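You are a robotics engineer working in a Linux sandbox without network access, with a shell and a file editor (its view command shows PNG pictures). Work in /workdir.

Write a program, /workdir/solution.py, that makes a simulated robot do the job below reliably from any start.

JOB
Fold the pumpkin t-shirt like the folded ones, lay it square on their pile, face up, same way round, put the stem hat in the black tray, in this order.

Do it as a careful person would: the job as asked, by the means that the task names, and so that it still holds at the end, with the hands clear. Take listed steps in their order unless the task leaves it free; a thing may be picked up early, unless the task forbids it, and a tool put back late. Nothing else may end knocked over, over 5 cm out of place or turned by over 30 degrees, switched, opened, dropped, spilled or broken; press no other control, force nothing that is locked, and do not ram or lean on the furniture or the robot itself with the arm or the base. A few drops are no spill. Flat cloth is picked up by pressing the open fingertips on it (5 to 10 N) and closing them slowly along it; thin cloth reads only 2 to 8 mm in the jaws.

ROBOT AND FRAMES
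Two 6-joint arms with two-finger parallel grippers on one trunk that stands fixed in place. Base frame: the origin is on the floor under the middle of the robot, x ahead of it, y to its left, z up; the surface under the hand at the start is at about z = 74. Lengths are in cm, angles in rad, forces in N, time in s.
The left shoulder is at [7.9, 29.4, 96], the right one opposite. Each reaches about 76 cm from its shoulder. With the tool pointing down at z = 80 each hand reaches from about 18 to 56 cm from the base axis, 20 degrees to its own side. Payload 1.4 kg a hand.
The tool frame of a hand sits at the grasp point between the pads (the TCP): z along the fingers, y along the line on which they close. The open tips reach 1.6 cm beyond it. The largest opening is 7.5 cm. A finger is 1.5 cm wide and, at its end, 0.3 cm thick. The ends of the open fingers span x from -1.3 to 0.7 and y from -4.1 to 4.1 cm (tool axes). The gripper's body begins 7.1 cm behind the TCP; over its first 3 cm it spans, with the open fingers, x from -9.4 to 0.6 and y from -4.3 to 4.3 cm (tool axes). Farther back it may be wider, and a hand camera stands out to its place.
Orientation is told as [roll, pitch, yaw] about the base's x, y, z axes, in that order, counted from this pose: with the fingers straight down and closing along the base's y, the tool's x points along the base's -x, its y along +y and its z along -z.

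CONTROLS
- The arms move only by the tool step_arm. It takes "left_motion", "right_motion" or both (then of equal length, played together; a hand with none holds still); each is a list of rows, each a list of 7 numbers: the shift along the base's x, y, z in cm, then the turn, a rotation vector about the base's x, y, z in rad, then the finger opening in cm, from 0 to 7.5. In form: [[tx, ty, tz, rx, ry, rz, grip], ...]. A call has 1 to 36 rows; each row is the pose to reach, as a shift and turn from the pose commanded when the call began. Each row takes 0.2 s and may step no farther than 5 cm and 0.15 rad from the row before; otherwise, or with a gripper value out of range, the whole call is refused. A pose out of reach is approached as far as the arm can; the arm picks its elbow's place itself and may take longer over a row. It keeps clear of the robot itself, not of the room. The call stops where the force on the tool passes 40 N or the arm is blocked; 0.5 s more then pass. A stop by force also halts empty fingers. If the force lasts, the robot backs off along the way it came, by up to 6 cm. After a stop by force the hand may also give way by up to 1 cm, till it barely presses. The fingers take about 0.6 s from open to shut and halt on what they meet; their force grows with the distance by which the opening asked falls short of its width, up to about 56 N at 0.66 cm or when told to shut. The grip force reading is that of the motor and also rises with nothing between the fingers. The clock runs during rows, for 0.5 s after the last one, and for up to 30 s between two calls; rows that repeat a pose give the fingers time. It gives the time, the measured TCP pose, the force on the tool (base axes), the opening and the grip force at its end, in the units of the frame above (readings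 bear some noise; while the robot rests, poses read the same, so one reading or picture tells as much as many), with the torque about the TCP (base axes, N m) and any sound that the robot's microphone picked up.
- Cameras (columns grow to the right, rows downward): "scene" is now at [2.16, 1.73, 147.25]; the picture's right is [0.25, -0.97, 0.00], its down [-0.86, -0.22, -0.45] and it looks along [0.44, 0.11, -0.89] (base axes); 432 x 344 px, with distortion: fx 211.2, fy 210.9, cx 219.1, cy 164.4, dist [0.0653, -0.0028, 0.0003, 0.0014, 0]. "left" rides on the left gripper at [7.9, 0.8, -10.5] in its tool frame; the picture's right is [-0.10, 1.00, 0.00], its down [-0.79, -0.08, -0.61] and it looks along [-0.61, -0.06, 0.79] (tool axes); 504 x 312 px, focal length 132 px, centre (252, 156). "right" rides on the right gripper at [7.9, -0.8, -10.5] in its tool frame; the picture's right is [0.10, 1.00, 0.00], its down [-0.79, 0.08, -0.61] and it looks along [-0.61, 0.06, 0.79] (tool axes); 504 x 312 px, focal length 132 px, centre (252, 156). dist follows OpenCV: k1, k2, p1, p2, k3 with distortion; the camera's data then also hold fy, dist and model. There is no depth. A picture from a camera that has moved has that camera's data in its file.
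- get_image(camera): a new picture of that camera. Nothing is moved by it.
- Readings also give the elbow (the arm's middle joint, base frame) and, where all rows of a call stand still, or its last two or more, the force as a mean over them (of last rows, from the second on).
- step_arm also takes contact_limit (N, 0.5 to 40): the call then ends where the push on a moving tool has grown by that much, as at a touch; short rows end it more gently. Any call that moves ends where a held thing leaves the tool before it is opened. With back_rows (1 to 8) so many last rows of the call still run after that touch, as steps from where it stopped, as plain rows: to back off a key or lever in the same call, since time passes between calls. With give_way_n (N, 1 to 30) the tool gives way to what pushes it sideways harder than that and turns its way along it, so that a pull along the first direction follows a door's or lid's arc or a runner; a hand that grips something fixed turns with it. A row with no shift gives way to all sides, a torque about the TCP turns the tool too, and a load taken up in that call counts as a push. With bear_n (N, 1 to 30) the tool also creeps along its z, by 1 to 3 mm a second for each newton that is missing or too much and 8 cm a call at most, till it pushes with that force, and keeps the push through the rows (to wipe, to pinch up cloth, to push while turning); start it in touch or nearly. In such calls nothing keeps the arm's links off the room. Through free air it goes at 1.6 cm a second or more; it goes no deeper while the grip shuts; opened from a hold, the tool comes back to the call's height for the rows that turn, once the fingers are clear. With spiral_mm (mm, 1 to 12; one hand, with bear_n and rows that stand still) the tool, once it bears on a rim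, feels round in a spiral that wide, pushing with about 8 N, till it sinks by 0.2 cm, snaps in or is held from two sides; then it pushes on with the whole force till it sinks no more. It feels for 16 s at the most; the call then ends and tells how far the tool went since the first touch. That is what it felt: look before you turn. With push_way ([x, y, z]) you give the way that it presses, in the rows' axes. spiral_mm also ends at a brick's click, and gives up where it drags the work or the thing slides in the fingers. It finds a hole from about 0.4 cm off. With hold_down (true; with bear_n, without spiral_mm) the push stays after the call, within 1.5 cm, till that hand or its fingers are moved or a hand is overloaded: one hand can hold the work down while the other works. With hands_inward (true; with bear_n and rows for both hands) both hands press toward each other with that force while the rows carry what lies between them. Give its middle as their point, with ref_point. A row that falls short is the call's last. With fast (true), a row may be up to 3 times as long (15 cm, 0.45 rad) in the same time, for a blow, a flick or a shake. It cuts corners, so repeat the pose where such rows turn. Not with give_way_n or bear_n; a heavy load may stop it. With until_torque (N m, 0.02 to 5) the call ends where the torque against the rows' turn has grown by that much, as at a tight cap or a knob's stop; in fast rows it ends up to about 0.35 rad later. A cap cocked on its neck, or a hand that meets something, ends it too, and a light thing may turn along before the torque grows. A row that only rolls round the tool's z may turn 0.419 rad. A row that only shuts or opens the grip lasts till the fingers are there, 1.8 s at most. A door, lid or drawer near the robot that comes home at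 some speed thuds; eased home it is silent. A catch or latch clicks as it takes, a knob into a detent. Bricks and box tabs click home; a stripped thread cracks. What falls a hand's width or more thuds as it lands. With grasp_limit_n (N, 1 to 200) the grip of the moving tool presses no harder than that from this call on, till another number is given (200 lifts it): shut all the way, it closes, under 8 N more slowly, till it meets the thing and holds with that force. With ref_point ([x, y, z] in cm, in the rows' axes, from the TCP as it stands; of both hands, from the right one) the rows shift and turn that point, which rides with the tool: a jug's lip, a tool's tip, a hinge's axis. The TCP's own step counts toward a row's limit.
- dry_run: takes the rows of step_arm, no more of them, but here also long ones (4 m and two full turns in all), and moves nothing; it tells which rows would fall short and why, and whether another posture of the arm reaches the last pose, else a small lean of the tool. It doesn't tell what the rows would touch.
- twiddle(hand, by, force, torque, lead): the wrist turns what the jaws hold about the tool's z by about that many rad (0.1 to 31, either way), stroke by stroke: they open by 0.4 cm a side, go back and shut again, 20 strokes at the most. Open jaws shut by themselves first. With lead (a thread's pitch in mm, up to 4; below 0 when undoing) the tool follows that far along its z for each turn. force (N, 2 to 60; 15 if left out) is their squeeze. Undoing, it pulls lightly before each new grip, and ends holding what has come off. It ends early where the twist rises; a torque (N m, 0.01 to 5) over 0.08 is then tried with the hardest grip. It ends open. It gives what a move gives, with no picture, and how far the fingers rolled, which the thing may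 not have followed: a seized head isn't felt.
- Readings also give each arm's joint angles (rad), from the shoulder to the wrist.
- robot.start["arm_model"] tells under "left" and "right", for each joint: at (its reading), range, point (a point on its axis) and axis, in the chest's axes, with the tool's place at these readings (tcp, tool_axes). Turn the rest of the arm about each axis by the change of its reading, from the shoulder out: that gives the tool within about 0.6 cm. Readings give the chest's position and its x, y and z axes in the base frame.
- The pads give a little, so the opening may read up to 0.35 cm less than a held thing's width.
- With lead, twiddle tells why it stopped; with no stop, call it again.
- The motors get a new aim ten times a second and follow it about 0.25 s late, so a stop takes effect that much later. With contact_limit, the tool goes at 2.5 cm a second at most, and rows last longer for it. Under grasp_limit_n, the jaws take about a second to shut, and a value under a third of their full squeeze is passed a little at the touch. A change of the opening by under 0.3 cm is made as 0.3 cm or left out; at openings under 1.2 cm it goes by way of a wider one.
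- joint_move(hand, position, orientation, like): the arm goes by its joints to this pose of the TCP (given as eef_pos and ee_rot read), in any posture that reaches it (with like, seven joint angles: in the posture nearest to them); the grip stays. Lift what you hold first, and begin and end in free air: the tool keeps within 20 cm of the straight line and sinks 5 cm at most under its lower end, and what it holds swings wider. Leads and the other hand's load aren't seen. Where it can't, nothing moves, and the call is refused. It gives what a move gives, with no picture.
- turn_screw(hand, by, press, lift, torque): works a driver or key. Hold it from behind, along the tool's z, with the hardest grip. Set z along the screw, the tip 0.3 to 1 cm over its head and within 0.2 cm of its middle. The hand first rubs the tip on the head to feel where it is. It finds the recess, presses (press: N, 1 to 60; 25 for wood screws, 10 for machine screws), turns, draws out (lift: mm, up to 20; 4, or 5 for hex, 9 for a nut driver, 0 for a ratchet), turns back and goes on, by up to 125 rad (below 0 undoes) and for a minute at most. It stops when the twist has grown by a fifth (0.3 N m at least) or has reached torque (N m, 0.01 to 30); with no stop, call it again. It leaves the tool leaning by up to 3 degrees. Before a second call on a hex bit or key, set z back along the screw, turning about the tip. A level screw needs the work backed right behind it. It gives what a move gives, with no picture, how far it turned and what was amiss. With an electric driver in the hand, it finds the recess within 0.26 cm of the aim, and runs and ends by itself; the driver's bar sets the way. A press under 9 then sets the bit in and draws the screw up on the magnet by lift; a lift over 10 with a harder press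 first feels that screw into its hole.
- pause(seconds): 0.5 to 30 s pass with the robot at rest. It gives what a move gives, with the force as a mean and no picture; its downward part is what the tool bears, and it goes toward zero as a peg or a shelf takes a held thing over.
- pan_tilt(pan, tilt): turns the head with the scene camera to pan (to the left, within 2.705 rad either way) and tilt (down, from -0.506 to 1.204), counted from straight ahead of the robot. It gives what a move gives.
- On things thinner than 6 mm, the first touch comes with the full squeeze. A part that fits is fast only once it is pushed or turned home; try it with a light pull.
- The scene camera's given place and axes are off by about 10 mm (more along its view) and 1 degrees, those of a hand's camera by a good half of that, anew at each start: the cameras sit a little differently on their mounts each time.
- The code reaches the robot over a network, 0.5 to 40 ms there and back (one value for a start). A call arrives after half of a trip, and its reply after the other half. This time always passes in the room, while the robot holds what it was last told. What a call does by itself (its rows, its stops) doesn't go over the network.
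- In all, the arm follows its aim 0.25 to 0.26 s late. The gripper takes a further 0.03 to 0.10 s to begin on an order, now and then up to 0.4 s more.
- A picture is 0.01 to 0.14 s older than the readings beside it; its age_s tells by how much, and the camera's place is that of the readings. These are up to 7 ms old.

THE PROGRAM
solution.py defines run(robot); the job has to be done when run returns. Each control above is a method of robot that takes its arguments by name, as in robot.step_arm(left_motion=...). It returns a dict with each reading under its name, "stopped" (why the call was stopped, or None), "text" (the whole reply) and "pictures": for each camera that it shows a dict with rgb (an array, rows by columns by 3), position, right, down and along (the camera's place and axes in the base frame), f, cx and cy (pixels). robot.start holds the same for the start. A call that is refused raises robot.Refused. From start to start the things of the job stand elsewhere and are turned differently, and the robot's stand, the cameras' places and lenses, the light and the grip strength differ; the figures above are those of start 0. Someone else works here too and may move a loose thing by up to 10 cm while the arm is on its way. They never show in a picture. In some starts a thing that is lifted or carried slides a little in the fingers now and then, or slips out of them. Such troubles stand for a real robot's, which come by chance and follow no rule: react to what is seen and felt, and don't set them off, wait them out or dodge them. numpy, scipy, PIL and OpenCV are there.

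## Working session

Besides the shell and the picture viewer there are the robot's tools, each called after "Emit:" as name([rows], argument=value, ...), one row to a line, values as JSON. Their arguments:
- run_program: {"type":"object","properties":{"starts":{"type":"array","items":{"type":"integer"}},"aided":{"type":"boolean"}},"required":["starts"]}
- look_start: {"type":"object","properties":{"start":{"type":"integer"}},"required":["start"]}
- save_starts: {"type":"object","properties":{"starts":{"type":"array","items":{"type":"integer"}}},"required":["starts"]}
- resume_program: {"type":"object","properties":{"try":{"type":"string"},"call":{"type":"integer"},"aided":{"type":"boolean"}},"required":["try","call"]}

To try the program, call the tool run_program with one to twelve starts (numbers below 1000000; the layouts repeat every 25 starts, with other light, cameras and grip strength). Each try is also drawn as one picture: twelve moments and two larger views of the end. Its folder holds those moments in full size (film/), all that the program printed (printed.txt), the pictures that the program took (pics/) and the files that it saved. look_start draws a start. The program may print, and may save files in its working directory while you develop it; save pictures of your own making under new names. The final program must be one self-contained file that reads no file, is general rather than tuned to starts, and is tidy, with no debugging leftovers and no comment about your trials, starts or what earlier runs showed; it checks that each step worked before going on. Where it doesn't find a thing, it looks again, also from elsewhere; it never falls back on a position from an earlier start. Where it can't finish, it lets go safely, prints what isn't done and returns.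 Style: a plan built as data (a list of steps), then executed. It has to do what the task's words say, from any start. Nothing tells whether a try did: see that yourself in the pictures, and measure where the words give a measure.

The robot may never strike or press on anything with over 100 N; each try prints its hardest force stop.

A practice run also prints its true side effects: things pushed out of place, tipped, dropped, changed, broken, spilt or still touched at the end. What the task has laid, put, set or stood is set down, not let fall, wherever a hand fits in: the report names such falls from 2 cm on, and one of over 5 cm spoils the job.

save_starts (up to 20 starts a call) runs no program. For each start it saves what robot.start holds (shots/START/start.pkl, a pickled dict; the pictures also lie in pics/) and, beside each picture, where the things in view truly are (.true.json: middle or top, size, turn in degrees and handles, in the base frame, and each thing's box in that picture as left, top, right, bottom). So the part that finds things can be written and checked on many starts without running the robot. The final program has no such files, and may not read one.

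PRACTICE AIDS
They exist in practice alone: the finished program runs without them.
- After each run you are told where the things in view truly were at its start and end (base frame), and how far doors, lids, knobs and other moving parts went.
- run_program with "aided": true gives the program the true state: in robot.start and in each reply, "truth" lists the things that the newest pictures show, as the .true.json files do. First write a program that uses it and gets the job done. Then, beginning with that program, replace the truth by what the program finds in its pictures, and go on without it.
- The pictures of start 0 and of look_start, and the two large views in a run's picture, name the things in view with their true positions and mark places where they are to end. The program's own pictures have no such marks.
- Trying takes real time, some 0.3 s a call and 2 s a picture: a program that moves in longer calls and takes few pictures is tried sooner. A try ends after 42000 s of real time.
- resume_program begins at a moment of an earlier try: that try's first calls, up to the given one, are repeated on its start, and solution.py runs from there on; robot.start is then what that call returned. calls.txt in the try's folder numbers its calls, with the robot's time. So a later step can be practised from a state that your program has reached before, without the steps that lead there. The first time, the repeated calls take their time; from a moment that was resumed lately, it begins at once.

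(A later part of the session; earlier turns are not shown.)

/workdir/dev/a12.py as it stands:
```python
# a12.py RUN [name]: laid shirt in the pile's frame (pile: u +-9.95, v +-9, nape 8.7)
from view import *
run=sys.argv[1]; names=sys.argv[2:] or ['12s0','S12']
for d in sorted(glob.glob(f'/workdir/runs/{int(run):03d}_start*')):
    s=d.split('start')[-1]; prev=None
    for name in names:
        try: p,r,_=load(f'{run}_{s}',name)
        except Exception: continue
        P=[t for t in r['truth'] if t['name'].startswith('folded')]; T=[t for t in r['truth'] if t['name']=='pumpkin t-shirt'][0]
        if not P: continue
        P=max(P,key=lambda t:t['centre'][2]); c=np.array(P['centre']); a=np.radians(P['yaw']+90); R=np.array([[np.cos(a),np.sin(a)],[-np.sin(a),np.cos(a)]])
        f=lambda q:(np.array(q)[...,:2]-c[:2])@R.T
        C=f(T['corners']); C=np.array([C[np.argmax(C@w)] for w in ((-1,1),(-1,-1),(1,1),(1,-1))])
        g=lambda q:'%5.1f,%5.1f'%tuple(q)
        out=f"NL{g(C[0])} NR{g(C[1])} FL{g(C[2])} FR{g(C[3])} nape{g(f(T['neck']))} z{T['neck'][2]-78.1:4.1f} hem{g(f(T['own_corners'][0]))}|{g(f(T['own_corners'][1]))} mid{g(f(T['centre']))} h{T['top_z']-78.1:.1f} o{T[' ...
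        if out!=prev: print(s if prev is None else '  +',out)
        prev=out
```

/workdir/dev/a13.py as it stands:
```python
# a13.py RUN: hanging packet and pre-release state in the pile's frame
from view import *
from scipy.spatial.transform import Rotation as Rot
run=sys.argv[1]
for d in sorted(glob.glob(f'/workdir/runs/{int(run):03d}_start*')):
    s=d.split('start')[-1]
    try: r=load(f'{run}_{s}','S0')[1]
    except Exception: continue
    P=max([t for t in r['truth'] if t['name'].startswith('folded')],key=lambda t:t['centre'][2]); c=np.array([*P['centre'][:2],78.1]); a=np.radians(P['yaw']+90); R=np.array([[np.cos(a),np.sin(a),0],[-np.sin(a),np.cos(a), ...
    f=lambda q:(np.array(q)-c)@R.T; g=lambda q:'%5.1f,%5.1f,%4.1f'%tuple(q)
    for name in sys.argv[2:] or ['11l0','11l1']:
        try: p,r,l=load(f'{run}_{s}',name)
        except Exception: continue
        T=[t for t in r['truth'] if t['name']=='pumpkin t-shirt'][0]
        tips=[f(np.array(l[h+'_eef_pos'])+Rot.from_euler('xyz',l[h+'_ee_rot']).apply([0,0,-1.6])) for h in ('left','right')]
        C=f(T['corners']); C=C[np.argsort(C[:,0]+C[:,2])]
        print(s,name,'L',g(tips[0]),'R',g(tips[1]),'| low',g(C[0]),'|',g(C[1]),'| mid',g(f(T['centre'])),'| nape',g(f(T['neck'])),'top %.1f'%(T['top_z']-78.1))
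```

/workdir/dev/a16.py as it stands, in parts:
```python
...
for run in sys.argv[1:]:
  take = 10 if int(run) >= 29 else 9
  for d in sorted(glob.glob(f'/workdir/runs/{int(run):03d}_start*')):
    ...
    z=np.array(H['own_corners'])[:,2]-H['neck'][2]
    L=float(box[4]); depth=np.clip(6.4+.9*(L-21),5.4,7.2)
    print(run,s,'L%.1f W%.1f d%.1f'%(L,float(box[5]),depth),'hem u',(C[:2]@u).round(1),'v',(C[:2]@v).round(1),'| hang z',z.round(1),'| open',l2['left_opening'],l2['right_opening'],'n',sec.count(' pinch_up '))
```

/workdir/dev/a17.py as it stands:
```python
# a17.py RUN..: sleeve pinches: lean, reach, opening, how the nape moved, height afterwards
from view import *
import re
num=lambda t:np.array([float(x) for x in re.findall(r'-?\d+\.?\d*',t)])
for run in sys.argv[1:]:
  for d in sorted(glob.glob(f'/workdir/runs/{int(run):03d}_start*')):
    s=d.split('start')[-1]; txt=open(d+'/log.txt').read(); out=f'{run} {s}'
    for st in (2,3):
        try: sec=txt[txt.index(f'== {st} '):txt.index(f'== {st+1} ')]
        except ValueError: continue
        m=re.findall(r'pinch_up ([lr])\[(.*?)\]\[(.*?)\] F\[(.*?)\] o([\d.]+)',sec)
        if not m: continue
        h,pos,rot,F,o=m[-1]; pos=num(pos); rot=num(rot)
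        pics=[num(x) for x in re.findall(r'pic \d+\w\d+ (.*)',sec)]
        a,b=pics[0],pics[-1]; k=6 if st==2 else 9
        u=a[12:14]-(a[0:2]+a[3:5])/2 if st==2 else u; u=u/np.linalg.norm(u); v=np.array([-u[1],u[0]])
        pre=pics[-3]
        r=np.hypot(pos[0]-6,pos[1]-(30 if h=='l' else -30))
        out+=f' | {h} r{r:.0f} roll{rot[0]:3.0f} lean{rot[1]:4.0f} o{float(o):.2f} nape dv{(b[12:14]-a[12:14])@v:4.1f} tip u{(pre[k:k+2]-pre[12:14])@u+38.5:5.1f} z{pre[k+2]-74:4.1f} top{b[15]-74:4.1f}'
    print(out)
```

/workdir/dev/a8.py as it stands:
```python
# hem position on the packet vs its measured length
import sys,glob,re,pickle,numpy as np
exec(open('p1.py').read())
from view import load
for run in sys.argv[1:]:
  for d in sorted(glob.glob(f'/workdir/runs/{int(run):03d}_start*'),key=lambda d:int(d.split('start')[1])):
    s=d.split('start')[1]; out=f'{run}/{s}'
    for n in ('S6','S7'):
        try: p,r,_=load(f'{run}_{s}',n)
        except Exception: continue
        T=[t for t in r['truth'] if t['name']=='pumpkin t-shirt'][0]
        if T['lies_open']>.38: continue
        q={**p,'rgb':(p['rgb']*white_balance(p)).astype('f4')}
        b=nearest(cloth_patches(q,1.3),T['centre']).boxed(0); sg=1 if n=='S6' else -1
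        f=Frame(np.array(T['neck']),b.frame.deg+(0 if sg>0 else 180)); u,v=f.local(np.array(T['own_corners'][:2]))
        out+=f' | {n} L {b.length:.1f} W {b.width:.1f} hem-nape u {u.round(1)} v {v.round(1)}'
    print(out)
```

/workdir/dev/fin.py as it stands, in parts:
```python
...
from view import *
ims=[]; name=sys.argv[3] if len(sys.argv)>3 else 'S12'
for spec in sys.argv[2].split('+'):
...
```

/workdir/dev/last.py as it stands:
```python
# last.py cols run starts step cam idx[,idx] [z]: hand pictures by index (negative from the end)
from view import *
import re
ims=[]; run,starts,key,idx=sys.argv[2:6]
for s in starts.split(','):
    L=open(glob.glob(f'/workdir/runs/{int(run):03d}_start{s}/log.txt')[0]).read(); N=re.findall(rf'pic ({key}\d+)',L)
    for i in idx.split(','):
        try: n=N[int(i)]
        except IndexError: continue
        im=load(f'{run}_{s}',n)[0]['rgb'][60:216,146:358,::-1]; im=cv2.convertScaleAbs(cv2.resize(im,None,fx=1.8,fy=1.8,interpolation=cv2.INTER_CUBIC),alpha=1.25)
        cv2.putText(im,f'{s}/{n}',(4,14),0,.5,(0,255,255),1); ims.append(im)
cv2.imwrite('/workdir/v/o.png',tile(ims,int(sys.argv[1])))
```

```bash
cd /workdir/runs; for s in 250 252 253 254 255 256 258 259 260 281 283 285; do echo "== $s"; grep "hem_width\|overreach\|room_before\|take_more\|PRINT" 031_start$s/log.txt | cut -c1-150 | tr '\n' '|' | sed 's/  */ /g'; echo; done
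```

```text
== 250
 > hem_width 24.76| > hem_width 24.79| > hem_width 24.45| > room_before_hem 0.0| > overreach [-0.12 4.23]| > overreach [-0.13 4.23]| > hem_width 20.16| > hem_width 19.78| > hem_width 17.93|
== 252
 > hem_width 25.32| > hem_width 24.51| > hem_width 24.23| > room_before_hem 0.0| > overreach [0.82 0.16]| > overreach [0.84 0.16]| > hem_width 20.47| > hem_width 18.89| > hem_width 17.67|
== 253
 > hem_width 24.57| > hem_width 24.56| > hem_width 24.25| > room_before_hem 3.10546875| > overreach [ 9.25 -0.3 ]| > overreach [ 9.26 -0.29]| > hem_width 21.18| > hem_width 19.55| > hem_width 17.63|137 [157] take_more l[38.5 12.8 79.8][20 -31 -101] F[-2 0 0] o2.76/0 r[39.9 2.1 78.4][-20 -32 101] F[-2 -2 2] o2.76/0 |140 [163] take_more l[41.1 12. 75.9][32 -31 -107] F[-2 0 6] o0.18/58 r[42.4 3.1 75.8][-31 -32 107] F[-2 -1 4] o0.42/44 | PRINT Trouble in 'set it square on the pile': the shirt's face is not to be seen| PRINT Trouble in 'set it square on the pile': the shirt's face is not to be seen| PRINT Trouble in 'set it square on the pile': the shirt's face is not to be seen| PRINT Trouble in 'set it square on the pile': the shirt's face is not to be seen|
== 254
 > hem_width 24.48| > hem_width 24.51| > hem_width 24.38| > room_before_hem 0.3515625| > overreach [ 6.06 -3.41]| > overreach [ 6.08 -3.39]| > hem_width 19.00| > hem_width 19.01| > hem_width 18.82|
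== 255
 > hem_width 25.08| > hem_width 24.96| > hem_width 24.36| > room_before_hem 0.0| > overreach [-2.52 3.51]| > overreach [-2.51 3.52]| > hem_width 19.73| > hem_width 19.14| > hem_width 18.00|
== 256
 > hem_width 25.86| > hem_width 24.69| > hem_width 24.22| > room_before_hem 1.28125| > overreach [0.49 5.73]| > overreach [0.49 5.72]| > hem_width 21.20| > hem_width 19.08| > hem_width 18.07|163 [201] take_more l[43.6 22.6 77.4][19 -31 -100] F[-1 1 0] o2.8/0 r[41.6 11.8 77.8][-19 -32 101] F[-2 -1 0] o2.83/0 |166 [208] take_more l[46.4 21.9 75.6][32 -30 -107] F[-2 0 7] o0.72/8 r[44.2 13.5 75.9][-32 -33 107] F[-2 -1 5] o0.82/46 |
== 258
 > hem_width 24.38| > room_before_hem 3.95703125| > overreach [6.66 3.35]| > overreach [4.36 1.27]| > hem_width 20.51| > hem_width 18.92| > hem_width 17.73|
== 259
 > hem_width 25.91| > hem_width 24.66| > hem_width 24.21| > room_before_hem 0.0078125| > overreach [-5.71 7.44]| > overreach [-5.71 7.46]| > hem_width 18.80| > hem_width 18.76| > hem_width 18.60|145 [173] take_more l[38.4 31.1 76.2][19 -32 -98] F[-1 -1 0] o2.75/0 r[37. 20.5 78.1][-19 -32 104] F[0 -1 0] o2.83/0 |148 [179] take_more l[41.1 31.1 74.2][32 -30 -104] F[-2 -1 6] o0.61/19 r[39.3 22.2 75.1][-32 -33 110] F[-2 -2 4] o0.05/50 | PRINT Trouble in 'take the folded shirt by its open end': the cloth slipped out of the fingers|181 [214] take_more l[41.1 25.7 76.2][19 -32 -97] F[-1 0 1] o2.79/0 r[40.9 14.5 77.5][-19 -32 104] F[-2 -4 1] o2.77/0 |184 [221] take_more l[44.1 25.7 74.2][32 -30 -104] F[-1 -1 4] o0.47/50 r[43.6 16.2 75.2][-32 -32 110] F[-1 -1 5] o0.47/8 | PRINT Trouble in 'set it square on the pile': a part of the shirt hangs off the pile| PRINT Trouble in 'set it square on the pile': a part of the shirt hangs off the pile| PRINT Trouble in 'set it square on the pile': a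 part of the shirt hangs off the pile| PRINT Trouble in 'set it square on the pile': a part of the shirt hangs off the pile|
== 260
 > hem_width 24.77| > hem_width 24.75| > hem_width 23.40| > room_before_hem 7.625| > overreach [7.55 5.19]| > overreach [2.02 0.31]| > hem_width 20.42| > hem_width 18.96| > hem_width 18.08|
== 281
 > hem_width 25.84| > hem_width 24.73| > hem_width 24.35| > room_before_hem 2.48828125| > overreach [1.43 6.88]| > overreach [-0.38 5.65]| > hem_width 20.49| > hem_width 19.50| > hem_width 18.00|
== 283
 > hem_width 25.96| > hem_width 24.62| > hem_width 24.49| > room_before_hem 4.04296875| > overreach [5.96 3.24]| > overreach [3.17 0.9 ]| > hem_width 20.52| > hem_width 18.73| > hem_width 17.63|153 [181] take_more l[34.7 18.1 76.6][20 -31 -99] F[-1 1 0] o2.86/0 r[38.5 8.1 77.3][-19 -31 102] F[-1 -1 0] o2.82/0 |156 [188] take_more l[37.5 17.4 74.5][33 -30 -106] F[-1 1 5] o0.27/50 r[41.1 9.8 75. ][-32 -33 109] F[-2 0 5] o0.61/9 |
== 285
 > hem_width 24.60| > hem_width 24.58| > hem_width 24.52| > room_before_hem 7.14453125| > overreach [7.41 5.73]| > overreach [2.55 1.3 ]| > hem_width 20.60| > hem_width 18.70| > hem_width 17.70|
```

```bash
cd /workdir/dev; sed -i "s/take = 10 if int(run) >= 29 else 9/take = 11 if int(run) >= 31 else 10 if int(run) >= 29 else 9/; s/depth=np.clip(6.4+.9\*(L-21),5.4,7.2)/depth=6.9+np.clip(.9*(L-21),-.9,.7)/" a16.py; sed -i "s/for st in (2,3):/for st in (2,4):/" a17.py; sed -i "s/for n in ('S6','S7'):/for n in ('S7','S8'):/; s/sg=1 if n=='S6'/sg=1 if n=='S7'/" a8.py; sed -i "s/'12s0','S12'/'13s0','S13'/" a12.py; sed -i "s/'11l0','11l1'/'12l0','12l1'/" a13.py; sed -i "s/else 'S12'/else 'S13'/" fin.py; python3 a16.py 31; python3 a17.py 31; python3 a8.py 31; python3 a13.py 31; K=5.2 python3 sv.py 12 31/S4,S6,S7,S8/250-285
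```

```text
31 250 L20.3 W17.7 d6.3 hem u [3.7 3. ] v [ 5.3 -6.3] | hang z [ 1.   2.5 -2.8 -2.4] | open 0.78 0.86 n 1
31 252 L21.1 W18.4 d7.0 hem u [3.5 4.5] v [ 5.8 -5.7] | hang z [ 2.2  2.4 -3.3 -1.9] | open 0.84 0.84 n 1
31 253 L21.4 W18.8 d7.2 hem u [3.8 3.5] v [ 6.5 -4.7] | hang z [ -0.1   4.1  -1.4 -18.3] | open 0.18 0.42 n 1
31 254 L21.4 W17.4 d7.2 hem u [3.3 4.5] v [ 7.8 -4.7] | hang z [ 3.1  1.2 -3.  -2.3] | open 0.74 0.78 n 1
31 255 L21.5 W18.6 d7.4 hem u [3.6 4.2] v [ 4.8 -5.8] | hang z [ 1.4  1.9 -3.1 -1.9] | open 0.85 0.8 n 1
31 256 L20.6 W18.5 d6.5 hem u [4.2 3.4] v [ 6.2 -6.2] | hang z [ 0.9  1.6 -4.2 -3. ] | open 0.45 0.8 n 1
31 258 L20.8 W17.8 d6.7 hem u [3.8 3.8] v [ 5.8 -5.9] | hang z [ 1.6  2.3 -3.5 -1.8] | open 0.85 0.73 n 1
31 259 L20.2 W18.7 d6.2 hem u [7.3 4.6] v [ 8.7 -5.4] | hang z [-21.6 -18.4  -0.9  -7.4] | open 0.47 0.47 n 2
31 260 L22.0 W18.4 d7.6 hem u [5.1 5. ] v [ 6.3 -6.6] | hang z [ 1.4  1.  -2.2 -1.7] | open 0.74 0.83 n 1
31 281 L20.8 W18.4 d6.7 hem u [2.7 3.1] v [ 4.2 -7.7] | hang z [ 2.   4.1 -1.6 -1. ] | open 0.76 0.81 n 1
31 283 L21.6 W18.1 d7.4 hem u [3.8 4.8] v [ 3.9 -5.8] | hang z [-0.9  0.6 -3.1 -2.3] | open 0.24 0.58 n 1
31 285 L21.1 W18.0 d7.0 hem u [5.7 4.9] v [ 8.  -4.7] | hang z [ 0.9  1.3 -2.8  0.1] | open 0.72 0.84 n 1
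31 250 | l r44 roll  1 lean  -1 o0.20 nape dv 1.7 tip u 32.1 z 4.2 top 2.2 | l r55 roll  2 lean -20 o0.20 nape dv-1.3 tip u 32.4 z 5.5 top 3.7
31 252 | l r41 roll  1 lean  -1 o0.22 nape dv 1.6 tip u 32.0 z 4.4 top 2.2 | r r51 roll  0 lean  -7 o0.20 nape dv-1.1 tip u 32.6 z 4.9 top 2.9
31 253 | l r47 roll  0 lean  -6 o0.27 nape dv 1.3 tip u 32.0 z 5.0 top 2.2 | r r51 roll  0 lean -13 o0.18 nape dv-1.1 tip u 32.5 z 4.5 top 3.2
31 254 | l r42 roll  1 lean  -1 o0.23 nape dv 1.3 tip u 31.2 z 5.7 top 2.2 | r r47 roll  0 lean  -3 o0.27 nape dv-1.6 tip u 29.9 z 8.3 top 2.3
31 255 | l r42 roll  1 lean  -1 o0.22 nape dv 1.2 tip u 31.9 z 3.6 top 2.5 | l r52 roll  1 lean -13 o0.16 nape dv-1.7 tip u 32.5 z 5.2 top 2.6
31 256 | l r48 roll  1 lean  -1 o0.23 nape dv 1.0 tip u 32.0 z 3.3 top 2.7 | l r56 roll -5 lean -24 o0.15 nape dv-1.7 tip u 32.0 z 4.2 top 3.8
31 258 | l r46 roll  1 lean  -1 o0.26 nape dv 1.2 tip u 31.0 z 6.6 top 2.3 | r r52 roll  1 lean -14 o0.27 nape dv-0.8 tip u 32.4 z 4.9 top 2.8
31 259 | l r43 roll  1 lean  -1 o0.20 nape dv 1.4 tip u 32.8 z 4.6 top 2.4 | l r47 roll -2 lean  -4 o0.18 nape dv-1.7 tip u 30.7 z 5.6 top 4.2
31 260 | l r51 roll  2 lean -20 o0.20 nape dv 1.0 tip u 32.1 z 4.4 top 2.3 | r r49 roll  0 lean  -6 o0.17 nape dv-1.0 tip u 31.9 z 5.5 top 2.5
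31 281 | l r47 roll  1 lean  -6 o0.22 nape dv 1.6 tip u 33.0 z 3.7 top 2.4 | l r54 roll  1 lean -20 o0.17 nape dv-1.3 tip u 31.8 z 4.6 top 4.0
31 283 | l r46 roll  1 lean  -7 o0.20 nape dv 1.3 tip u 32.5 z 4.5 top 2.4 | r r51 roll  0 lean -11 o0.17 nape dv-1.2 tip u 31.5 z 5.2 top 4.4
31 285 | l r50 roll  1 lean -12 o0.17 nape dv 1.7 tip u 30.6 z 4.7 top 4.3 | r r50 roll  1 lean  -9 o0.17 nape dv-1.4 tip u 32.3 z 5.4 top 5.0
31/250 | S7 L 19.1 W 17.7 hem-nape u [-3.8 -4. ] v [-5.4  5.9] | S8 L 20.5 W 17.8 hem-nape u [-3.4 -3. ] v [-5.4  5.8]
31/252 | S7 L 19.9 W 18.1 hem-nape u [-3.7 -4.4] v [-5.9  5.6] | S8 L 21.1 W 18.4 hem-nape u [-3.5 -4.5] v [-5.8  5.7]
31/253 | S7 L 20.2 W 18.6 hem-nape u [-4.6 -3.6] v [-7.1  5. ] | S8 L 21.3 W 18.8 hem-nape u [-3.8 -3.5] v [-6.5  4.7]
31/254 | S7 L 20.3 W 17.4 hem-nape u [-3.8 -4.7] v [-7.1  5.2] | S8 L 21.4 W 17.4 hem-nape u [-3.3 -4.5] v [-7.8  4.7]
31/255 | S7 L 20.3 W 19.3 hem-nape u [-4.1 -3.8] v [-4.5  6.2] | S8 L 21.6 W 18.6 hem-nape u [-3.6 -4.2] v [-4.8  5.8]
31/256 | S7 L 19.4 W 18.8 hem-nape u [-4.9 -3.9] v [-6.1  6.9] | S8 L 20.6 W 18.5 hem-nape u [-4.1 -3.6] v [-6.5  6.4]
31/258 | S7 L 19.7 W 17.7 hem-nape u [-3.9 -3.9] v [-5.8  6. ] | S8 L 20.9 W 17.8 hem-nape u [-4.1 -3.5] v [-5.5  6.1]
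31/259 | S7 L 19.5 W 17.4 hem-nape u [-6.9 -4.6] v [-7.5  6.4] | S8 L 20.3 W 18.0 hem-nape u [-6.9 -4.8] v [-8.5  5.2]
31/260 | S7 L 21.0 W 18.3 hem-nape u [-5.  -5.9] v [-6.3  6.8] | S8 L 22.0 W 18.4 hem-nape u [-4.9 -5.2] v [-6.5  6.4]
31/281 | S7 L 19.8 W 18.8 hem-nape u [-2.  -3.8] v [-4.  8.] | S8 L 20.9 W 18.5 hem-nape u [-2.3 -3.1] v [-4.7  7.7]
31/283 | S7 L 20.1 W 17.7 hem-nape u [-4.6 -6.1] v [-3.9  6.2] | S8 L 21.7 W 18.1 hem-nape u [-4.  -4.6] v [-3.7  5.9]
31/285 | S7 L 20.1 W 17.7 hem-nape u [-6. -5.] v [-7.5  5.5] | S8 L 21.1 W 18.1 hem-nape u [-5.7 -4.9] v [-8.   4.7]
250 12l0 L -11.0,  3.5,18.7 R -10.1, -6.4,18.3 | low -11.2, -9.8, 6.9 |  -8.4,-10.5, 5.1 | mid  -9.3, -0.7,11.5 | nape -10.9,  0.5,17.5 top 20.7
250 12l1 L   4.1,  3.0, 3.4 R   4.7, -6.8, 2.6 | low  -8.2, -9.8, 1.6 |  -6.8,  7.4, 1.4 | mid  -0.2, -0.8, 1.6 | nape   3.8,  0.0, 2.7 top 5.0
252 12l0 L -10.8,  2.7,17.7 R -10.2, -7.9,17.8 | low  -7.1,-10.2, 4.7 |  -5.2,  6.7, 4.6 | mid  -9.3, -1.5,11.4 | nape -12.0, -2.1,16.5 top 20.1
252 12l1 L   4.5,  2.7, 3.6 R   4.9, -7.7, 2.7 | low  -7.3, -9.5, 1.1 |  -6.8,  8.0, 0.7 | mid   0.6, -1.2, 1.7 | nape   3.3, -2.3, 3.4 top 5.8
253 12l0 L -13.3,  5.0,17.6 R -11.6, -7.9,18.3 | low  -6.8, 10.8, 1.7 |  -6.3, -9.9, 3.5 | mid -10.2, -0.6, 8.4 | nape -14.7, -4.4,14.3 top 20.4
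253 12l1 L   1.0,  5.4, 3.2 R   2.3, -7.8, 2.7 | low -13.1,  9.3,-3.4 |  -8.2,-10.0, 0.2 | mid  -5.3, -0.6, 1.2 | nape  -1.6, -5.0, 3.6 top 6.7
254 12l0 L  -8.5,  4.8,18.2 R  -9.6, -6.4,18.0 | low  -7.2,  6.4, 7.2 |  -5.6, -9.1, 5.8 | mid  -9.1, -1.5,12.6 | nape -11.0, -2.1,18.2 top 21.4
254 12l1 L   6.6,  5.0, 3.7 R   5.7, -6.3, 2.7 | low  -6.9, -8.3, 1.6 |  -5.5,  8.0, 1.6 | mid   1.1, -0.8, 1.8 | nape   4.4, -1.6, 3.3 top 6.9
255 12l0 L  -8.8,  5.4,18.2 R  -9.0, -6.6,18.4 | low  -9.4, -9.7,11.0 |  -5.4,-10.4, 7.3 | mid  -7.9, -0.9,12.2 | nape -10.2, -0.0,18.1 top 21.2
255 12l1 L   6.1,  5.2, 3.4 R   5.6, -6.9, 2.8 | low  -6.7, -9.9, 2.3 |  -5.8,  8.6, 2.1 | mid   1.3, -0.8, 1.6 | nape   4.7, -0.3, 3.3 top 5.4
256 12l0 L -12.7,  5.4,18.2 R -12.0, -6.6,18.1 | low  -7.5, -9.2, 5.5 |  -9.5,  8.7, 8.5 | mid -11.8, -0.1,11.8 | nape -14.8, -1.9,18.4 top 20.7
256 12l1 L  -0.5,  5.9, 3.4 R  -0.1, -6.2, 2.7 | low -12.1,  8.1, 0.2 |  -9.1, -9.8, 0.1 | mid  -4.5,  0.3, 1.9 | nape  -2.4, -1.5, 4.6 top 5.7
258 12l0 L -12.5,  7.2,18.3 R -12.6, -3.5,18.2 | low -14.7, -8.3, 5.4 | -11.7, -8.3, 9.3 | mid -11.9,  0.5,12.2 | nape -13.6,  0.4,17.9 top 20.9
258 12l1 L   2.2,  6.0, 3.5 R   2.5, -4.7, 2.9 | low  -9.7,  8.3, 0.8 | -10.1, -8.8, 1.8 | mid  -2.2, -0.1, 1.6 | nape   1.4, -0.8, 3.1 top 5.7
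259 12l0 L  -9.4,  7.7,18.0 R  -9.5, -6.0,18.0 | low   5.3, 17.8,-2.5 | -12.2,  6.5,17.3 | mid  -4.0,  3.3, 8.3 | nape -11.5,  0.6,18.1 top 19.9
259 12l1 L   4.8,  7.5, 3.2 R   4.5, -6.3, 2.8 | low  -7.1, 10.6,-0.2 |  -1.4, -7.3, 1.7 | mid   1.3,  3.2, 0.9 | nape   3.3,  0.5, 4.2 top 5.1
260 12l0 L -12.5,  5.0,18.0 R -12.5, -6.5,17.8 | low -13.5, -9.4, 6.1 |  -9.8,  8.5, 5.1 | mid -12.3, -0.3,11.6 | nape -14.0, -0.6,17.5 top 20.5
260 12l1 L   2.9,  5.2, 3.8 R   2.3, -6.1, 2.7 | low -10.7, -8.8, 0.7 | -10.6,  9.7, 0.7 | mid  -2.5,  0.2, 1.6 | nape   1.2, -0.3, 3.4 top 6.1
281 12l0 L -12.2,  1.6,18.5 R -11.5, -8.9,18.2 | low  -8.1,  7.5, 4.6 |  -8.0,-10.5, 6.1 | mid -10.9, -1.4,12.3 | nape -13.0, -0.5,16.6 top 21.6
281 12l1 L   2.6,  2.1, 3.6 R   3.5, -8.5, 2.8 | low  -8.3,-10.3, 0.4 |  -8.7,  8.0, 1.6 | mid  -1.0, -1.0, 1.6 | nape   1.5, -0.2, 2.6 top 6.4
283 12l0 L -12.7,  7.6,17.9 R -12.1, -5.0,18.2 | low -14.4,-10.6, 6.0 |  -9.3, -8.1, 9.2 | mid -12.2, -0.9,10.9 | nape -14.2, -0.8,18.2 top 20.3
283 12l1 L   1.6,  7.7, 3.5 R   2.0, -4.9, 2.9 | low -13.3,  7.0, 0.4 | -10.6, -9.9, 2.2 | mid  -4.3, -0.3, 1.4 | nape   0.3, -0.7, 3.9 top 5.2
285 12l0 L -12.6,  6.6,18.0 R -12.6, -4.5,17.9 | low  -9.1, -7.6, 3.6 |  -8.9,  9.5, 6.3 | mid -11.7,  1.0,12.1 | nape -13.4, -0.4,17.7 top 20.4
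285 12l1 L   2.4,  6.1, 3.5 R   2.2, -4.9, 2.9 | low  -9.9, -7.7, 0.7 |  -9.8,  9.3, 1.6 | mid  -2.1,  0.8, 1.6 | nape   1.5, -0.7, 3.2 top 6.0
```

View /workdir/v/o.png

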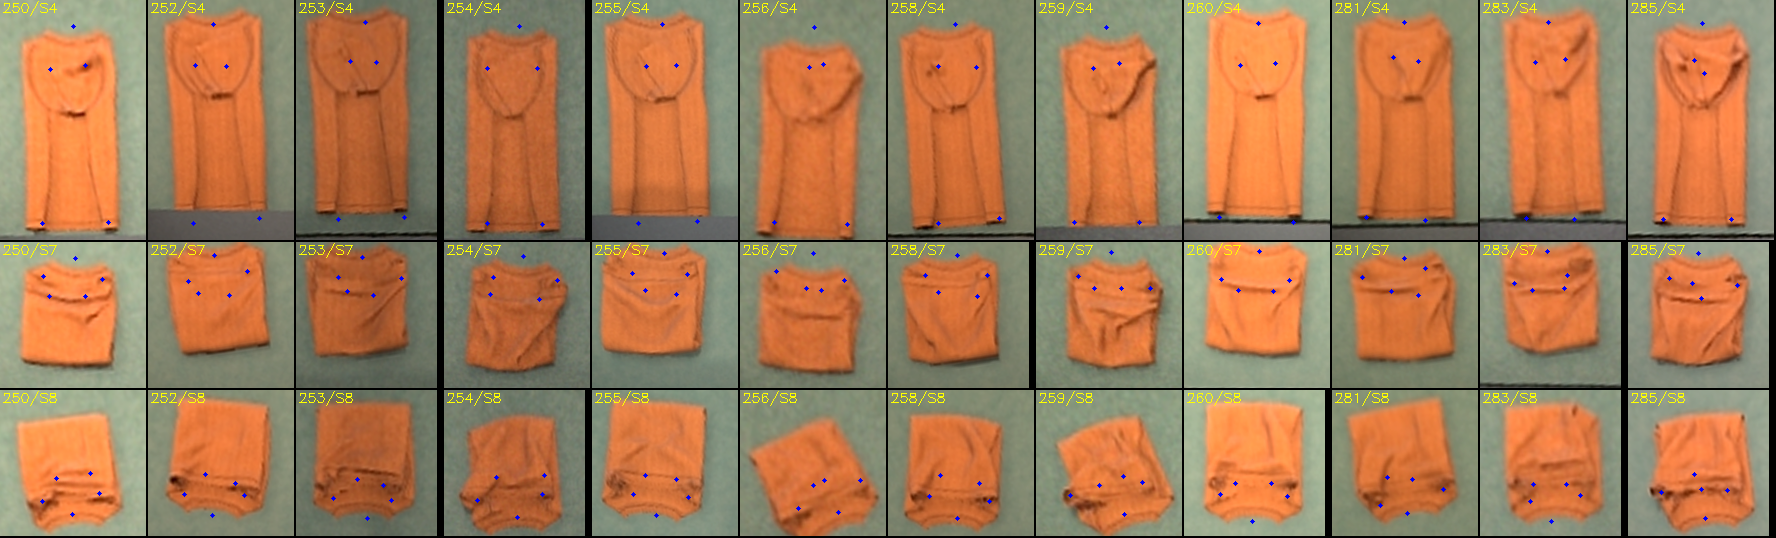

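```bash
cd /workdir/dev; cat lg.sh; W=200 ./lg.sh 31 256 11 "rise|park"; W=200 ./lg.sh 31 281 11 "rise|park"; python3 last.py 5 31 256,281,283,253 11l 1,2,-4,-3,-1
```

```text
#!/bin/bash
# lg.sh run start step [grep -v pattern]
sed -n "/== $3 /,/== $(($3+1)) /p" /workdir/runs/0$1_start$2/log.txt | grep -v -E "${4:-xxxx}" | sed -E 's/\], \[/|/g; s/, / /g; s/ +/ /g' | cut -c1-${W:-150}
== 11 take the folded shirt by its open end (call 140) bias [ 3.3 -2. ]
141 [181] come l[36.6 21. 81.9][8 -32 -94] F[0 1 0] o5.55/0 r[36.2 10.1 83. ][-9 -33 95] F[0 0 0] o5.6/0 
142 pic 11l0 [[37.7 22.9 77.2|36.9 10.5 75.9|40.5 19.0 74.6|40.1 16.1 75.6]] [33.5 16.7 74.2] 78.2
 > match [0.7 0.7] q0.95 at [34.14 21.62]
143 pic 11r0 [[37.7 22.9 77.2|36.9 10.5 75.9|40.5 19.0 74.6|40.1 16.1 75.6]] [33.5 16.7 74.2] 78.2
 > match [-0.6 1.7] q0.97 at [32.84 12.52]
144 [182] land_on_edges l[37.5 22.2 78.1][9 -32 -95] F[-2 0 1] o5.55/0 r[36.2 11.5 78.4][-9 -34 95] F[0 0 1] o5.6/0 
145 pic 11l1 [[37.8 22.9 77.1|36.9 10.5 75.9|40.5 19.0 74.6|40.1 16.1 75.6]] [33.5 16.7 74.2] 78.2
 > match [ 0.2 -0.1] q0.91 at [34.34 21.52]
146 pic 11r1 [[37.7 22.9 77.1|36.9 10.5 75.9|40.5 19.0 74.6|40.1 16.1 75.6]] [33.5 16.7 74.2] 78.2
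 > match [-0.2 1.2] q0.96 at [32.64 12.72]
147 [183] land_on_edges l[37.7 21.9 75.7][9 -32 -95] F[0 1 2] o6.85/0 r[35.9 11.2 76.1][-9 -33 95] F[0 -1 1] o6.8/0 
148 [185] press l[38.1 21.7 75.1][10 -33 -96] F[-2 1 6] o6.83/0 r[35.9 11.4 75.6][-9 -34 95] F[-1 -3 6] o6.8/0 
149 pic 11l2 [[38.9 22.2 76.3|37.7 10.8 76.1|40.6 18.9 74.5|40.2 16.1 75.6]] [33.5 16.9 74.2] 77.9
 > match [-0.3 -0.2] q0.95 at [34.04 21.33]
150 pic 11r2 [[38.9 22.2 76.3|37.7 10.8 76.1|40.6 18.9 74.5|40.2 16.1 75.6]] [33.5 16.9 74.2] 77.9
 > match [0.1 0.8] q0.98 at [32.74 12.22]
151 [186] land_on_edges l[36.6 21.8 76.9][9 -33 -95] F[0 0 -1] o6.85/0 
152 [188] press l[36.9 21.7 75.1][9 -33 -95] F[-2 2 6] o6.83/0 
153 pic 11l3 [[38.4 22.5 75.2|37.7 10.8 76.1|40.6 19.0 74.6|40.1 16.1 75.6]] [33.5 16.8 74.2] 77.9
 > match [0.2 1.3] q0.90 at [34.24 22.62]
154 [189] land_on_edges l[36.7 22.6 77.1][8 -33 -94] F[-1 0 0] o6.85/0 
155 [192] press l[37.2 22.6 75.1][9 -33 -95] F[-1 0 5] o6.83/0 
156 pic 11l4 [[38.4 22.9 75.6|37.7 10.8 76.1|40.6 19.0 74.6|40.1 16.1 75.6]] [33.5 16.8 74.2] 77.9
 > match [ 0.2 -0.4] q0.92 at [34.44 22.23]
157 [195] pinch_up l[41.5 22.2 75.5][32 -31 -108] F[-2 1 7] o0.75/5 r[40.1 12.7 75.8][-32 -33 107] F[-1 -1 6] o0.82/50 
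158 [196] lift l[41.3 22.5 76.3][27 -31 -105] F[0 0 -1] o0.5/50 r[39.8 12. 76.6][-27 -30 105] F[-1 0 0] o0.8/50 
159 [197] missed_layers l[43. 22.6 78. ][27 -31 -105] F[-1 1 0] o0.5/50 r[41. 11.5 77.8][-26 -29 104] F[1 0 -1] o0.8/49 
160 pic 11l5 [[42.2 23.2 78.8|40.8 11.2 78.4|42.7 19.1 75.4|42.6 15.8 76.3]] [37.2 15.4 75.9] 79.5
161 pic 11r3 [[42.2 23.2 78.8|40.8 11.2 78.4|42.7 19.1 75.4|42.6 15.8 76.3]] [37.2 15.4 75.9] 79.5
162 [198] missed_layers l[42.1 22.5 77.1][28 -30 -105] F[0 0 0] o0.5/50 r[40.3 11.9 77.3][-28 -30 105] F[1 1 0] o0.8/50 
 > missed_layers []
 > take_edge [12.55 5.76 -5.28]
163 [201] take_more l[43.6 22.6 77.4][19 -31 -100] F[-1 1 0] o2.8/0 r[41.6 11.8 77.8][-19 -32 101] F[-2 -1 0] o2.83/0 
164 [203] press l[44. 22.4 75.5][19 -31 -100] F[-1 -1 3] o2.8/1 r[41.8 12.1 75.9][-20 -32 101] F[-1 -1 2] o2.83/0 
165 [205] press r[42.1 12.5 75.7][-21 -33 101] F[-2 -2 6] o2.83/1 
166 [208] take_more l[46.4 21.9 75.6][32 -30 -107] F[-2 0 7] o0.72/8 r[44.2 13.5 75.9][-32 -33 107] F[-2 -1 5] o0.82/46 
167 [208] lift l[46.4 22.2 76.7][28 -31 -105] F[0 0 -2] o0.68/6 r[43.6 12.4 76.6][-28 -30 105] F[0 0 0] o0.82/46 
168 [210] carry l[46. 22.4 80.4][1 -33 -91] F[-3 -1 0] o0.45/50 r[43.9 10.2 81.2][-3 -33 92] F[0 0 0] o0.8/45 
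169 pic 11l6 [[45.9 22.8 83.2|44.3 10.2 82.6|44.2 17.7 77.5|45.3 14.8 79.4]] [41.7 13.8 81.1] 83.5
170 pic 11r4 [[45.9 22.8 83.2|44.3 10.2 82.6|44.2 17.7 77.6|45.3 14.8 79.4]] [41.7 13.8 81.1] 83.5
 > after: True shirt [24.22 22.14] -5.1 box [40.62 17.12] 0.0 [20.57 18.49 0.99]
== 12 lay it on the pile (call 170) bias [ 3.3 -2. ]
== 11 take the folded shirt by its open end (call 146) bias [-0.2 -1.4]
147 [188] come l[34.9 20. 82. ][8 -32 -90] F[1 -1 0] o5.56/0 r[35.6 9. 82.8][-8 -33 99] F[0 0 0] o5.45/0 
148 pic 11l0 [[34.9 20.4 74.9|36.1 8.5 76.3|39.9 18.8 74.6|38.9 13.9 74.9]] [32.5 16.0 74.2] 77.8
 > match [0.9 0.3] q0.94 at [32.8 19.54]
149 pic 11r0 [[34.9 20.4 74.9|36.1 8.5 76.3|39.9 18.8 74.6|38.9 13.9 74.9]] [32.5 16.0 74.2] 77.8
 > match [-0.3 1.7] q0.98 at [32.3 10.86]
150 [189] land_on_edges l[36.2 20.1 78. ][8 -32 -90] F[-1 -1 0] o5.56/0 r[36. 9.5 78.4][-8 -33 99] F[1 1 0] o5.45/0 
151 pic 11l1 [[34.9 20.4 74.9|36.1 8.5 76.3|39.9 18.8 74.6|38.9 13.9 74.9]] [32.5 16.0 74.2] 77.8
 > match [ 0.1 -0.2] q0.90 at [32.9 19.34]
152 pic 11r1 [[34.9 20.4 74.9|36.1 8.5 76.3|39.9 18.8 74.6|38.9 13.9 74.9]] [32.5 16.0 74.2] 77.8
 > match [-0.3 1.7] q0.97 at [32.1 11.09]
153 [190] land_on_edges l[36.2 19.9 75.7][9 -33 -91] F[-1 0 2] o7.06/0 r[35.5 9.1 76.1][-8 -34 99] F[-1 0 1] o7.06/0 
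154 [192] press l[36.5 19.7 75.1][10 -33 -91] F[-2 0 6] o7.04/0 r[35.6 9.3 75.5][-9 -34 99] F[-2 -2 7] o7.06/0 
155 pic 11l2 [[35.2 20.3 75.5|36.4 8.4 76.3|40.1 18.7 74.4|39.0 13.9 75.0]] [32.6 16.1 74.2] 77.6
 > match [-0.3 -0.2] q0.96 at [32.6 19.14]
156 pic 11r2 [[35.2 20.3 75.5|36.4 8.4 76.3|40.1 18.7 74.4|39.0 13.9 75.0]] [32.6 16.1 74.2] 77.6
 > match [0. 1.8] q0.98 at [32.24 10.97]
157 [195] pinch_up l[40.9 19.1 75.8][32 -32 -104] F[-1 1 7] o0.77/38 r[39.9 10.8 75.8][-32 -33 111] F[0 -1 5] o0.83/41 
158 [196] lift l[40.6 19.9 76.7][27 -31 -101] F[0 -1 0] o0.76/38 r[39.7 9.8 76.6][-28 -30 109] F[1 1 -2] o0.83/41 
159 [197] missed_layers l[41.9 20.2 78.2][27 -31 -101] F[-1 -1 -1] o0.76/37 r[41.2 9.8 78.1][-27 -30 109] F[0 0 0] o0.81/41 
160 pic 11l3 [[40.7 20.5 79.1|40.5 9.3 79.8|42.3 18.8 75.6|42.4 14.3 77.4]] [40.4 16.6 76.3] 80.7
161 pic 11r3 [[40.7 20.5 79.1|40.5 9.3 79.8|42.3 18.8 75.6|42.4 14.3 77.4]] [40.4 16.6 76.3] 80.7
162 [198] missed_layers l[41.2 20.3 77.4][28 -31 -101] F[0 -1 1] o0.76/38 r[40.2 10. 77.4][-28 -30 109] F[1 2 -1] o0.81/41 
 > missed_layers []
 > take_edge [11.33 5.19 -6.46]
163 [199] carry l[40.4 19.1 79.2][1 -34 -87] F[-2 -1 0] o0.76/38 r[40.3 8.3 80.4][-2 -34 96] F[-1 1 -1] o0.81/40 
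164 pic 11l4 [[39.9 19.6 81.0|40.6 7.9 82.5|40.5 17.9 77.2|41.6 13.2 79.0]] [38.9 15.5 78.8] 83.5
165 pic 11r4 [[39.9 19.6 81.0|40.6 7.9 82.5|40.5 17.9 77.2|41.6 13.2 79.0]] [38.9 15.5 78.8] 83.5
 > after: True shirt [26.5 22.1] -2.8 box [43.07 15.59] 4.0 [20.79 18.35 0.99]
== 12 lay it on the pile (call 165) bias [-0.2 -1.4]
```

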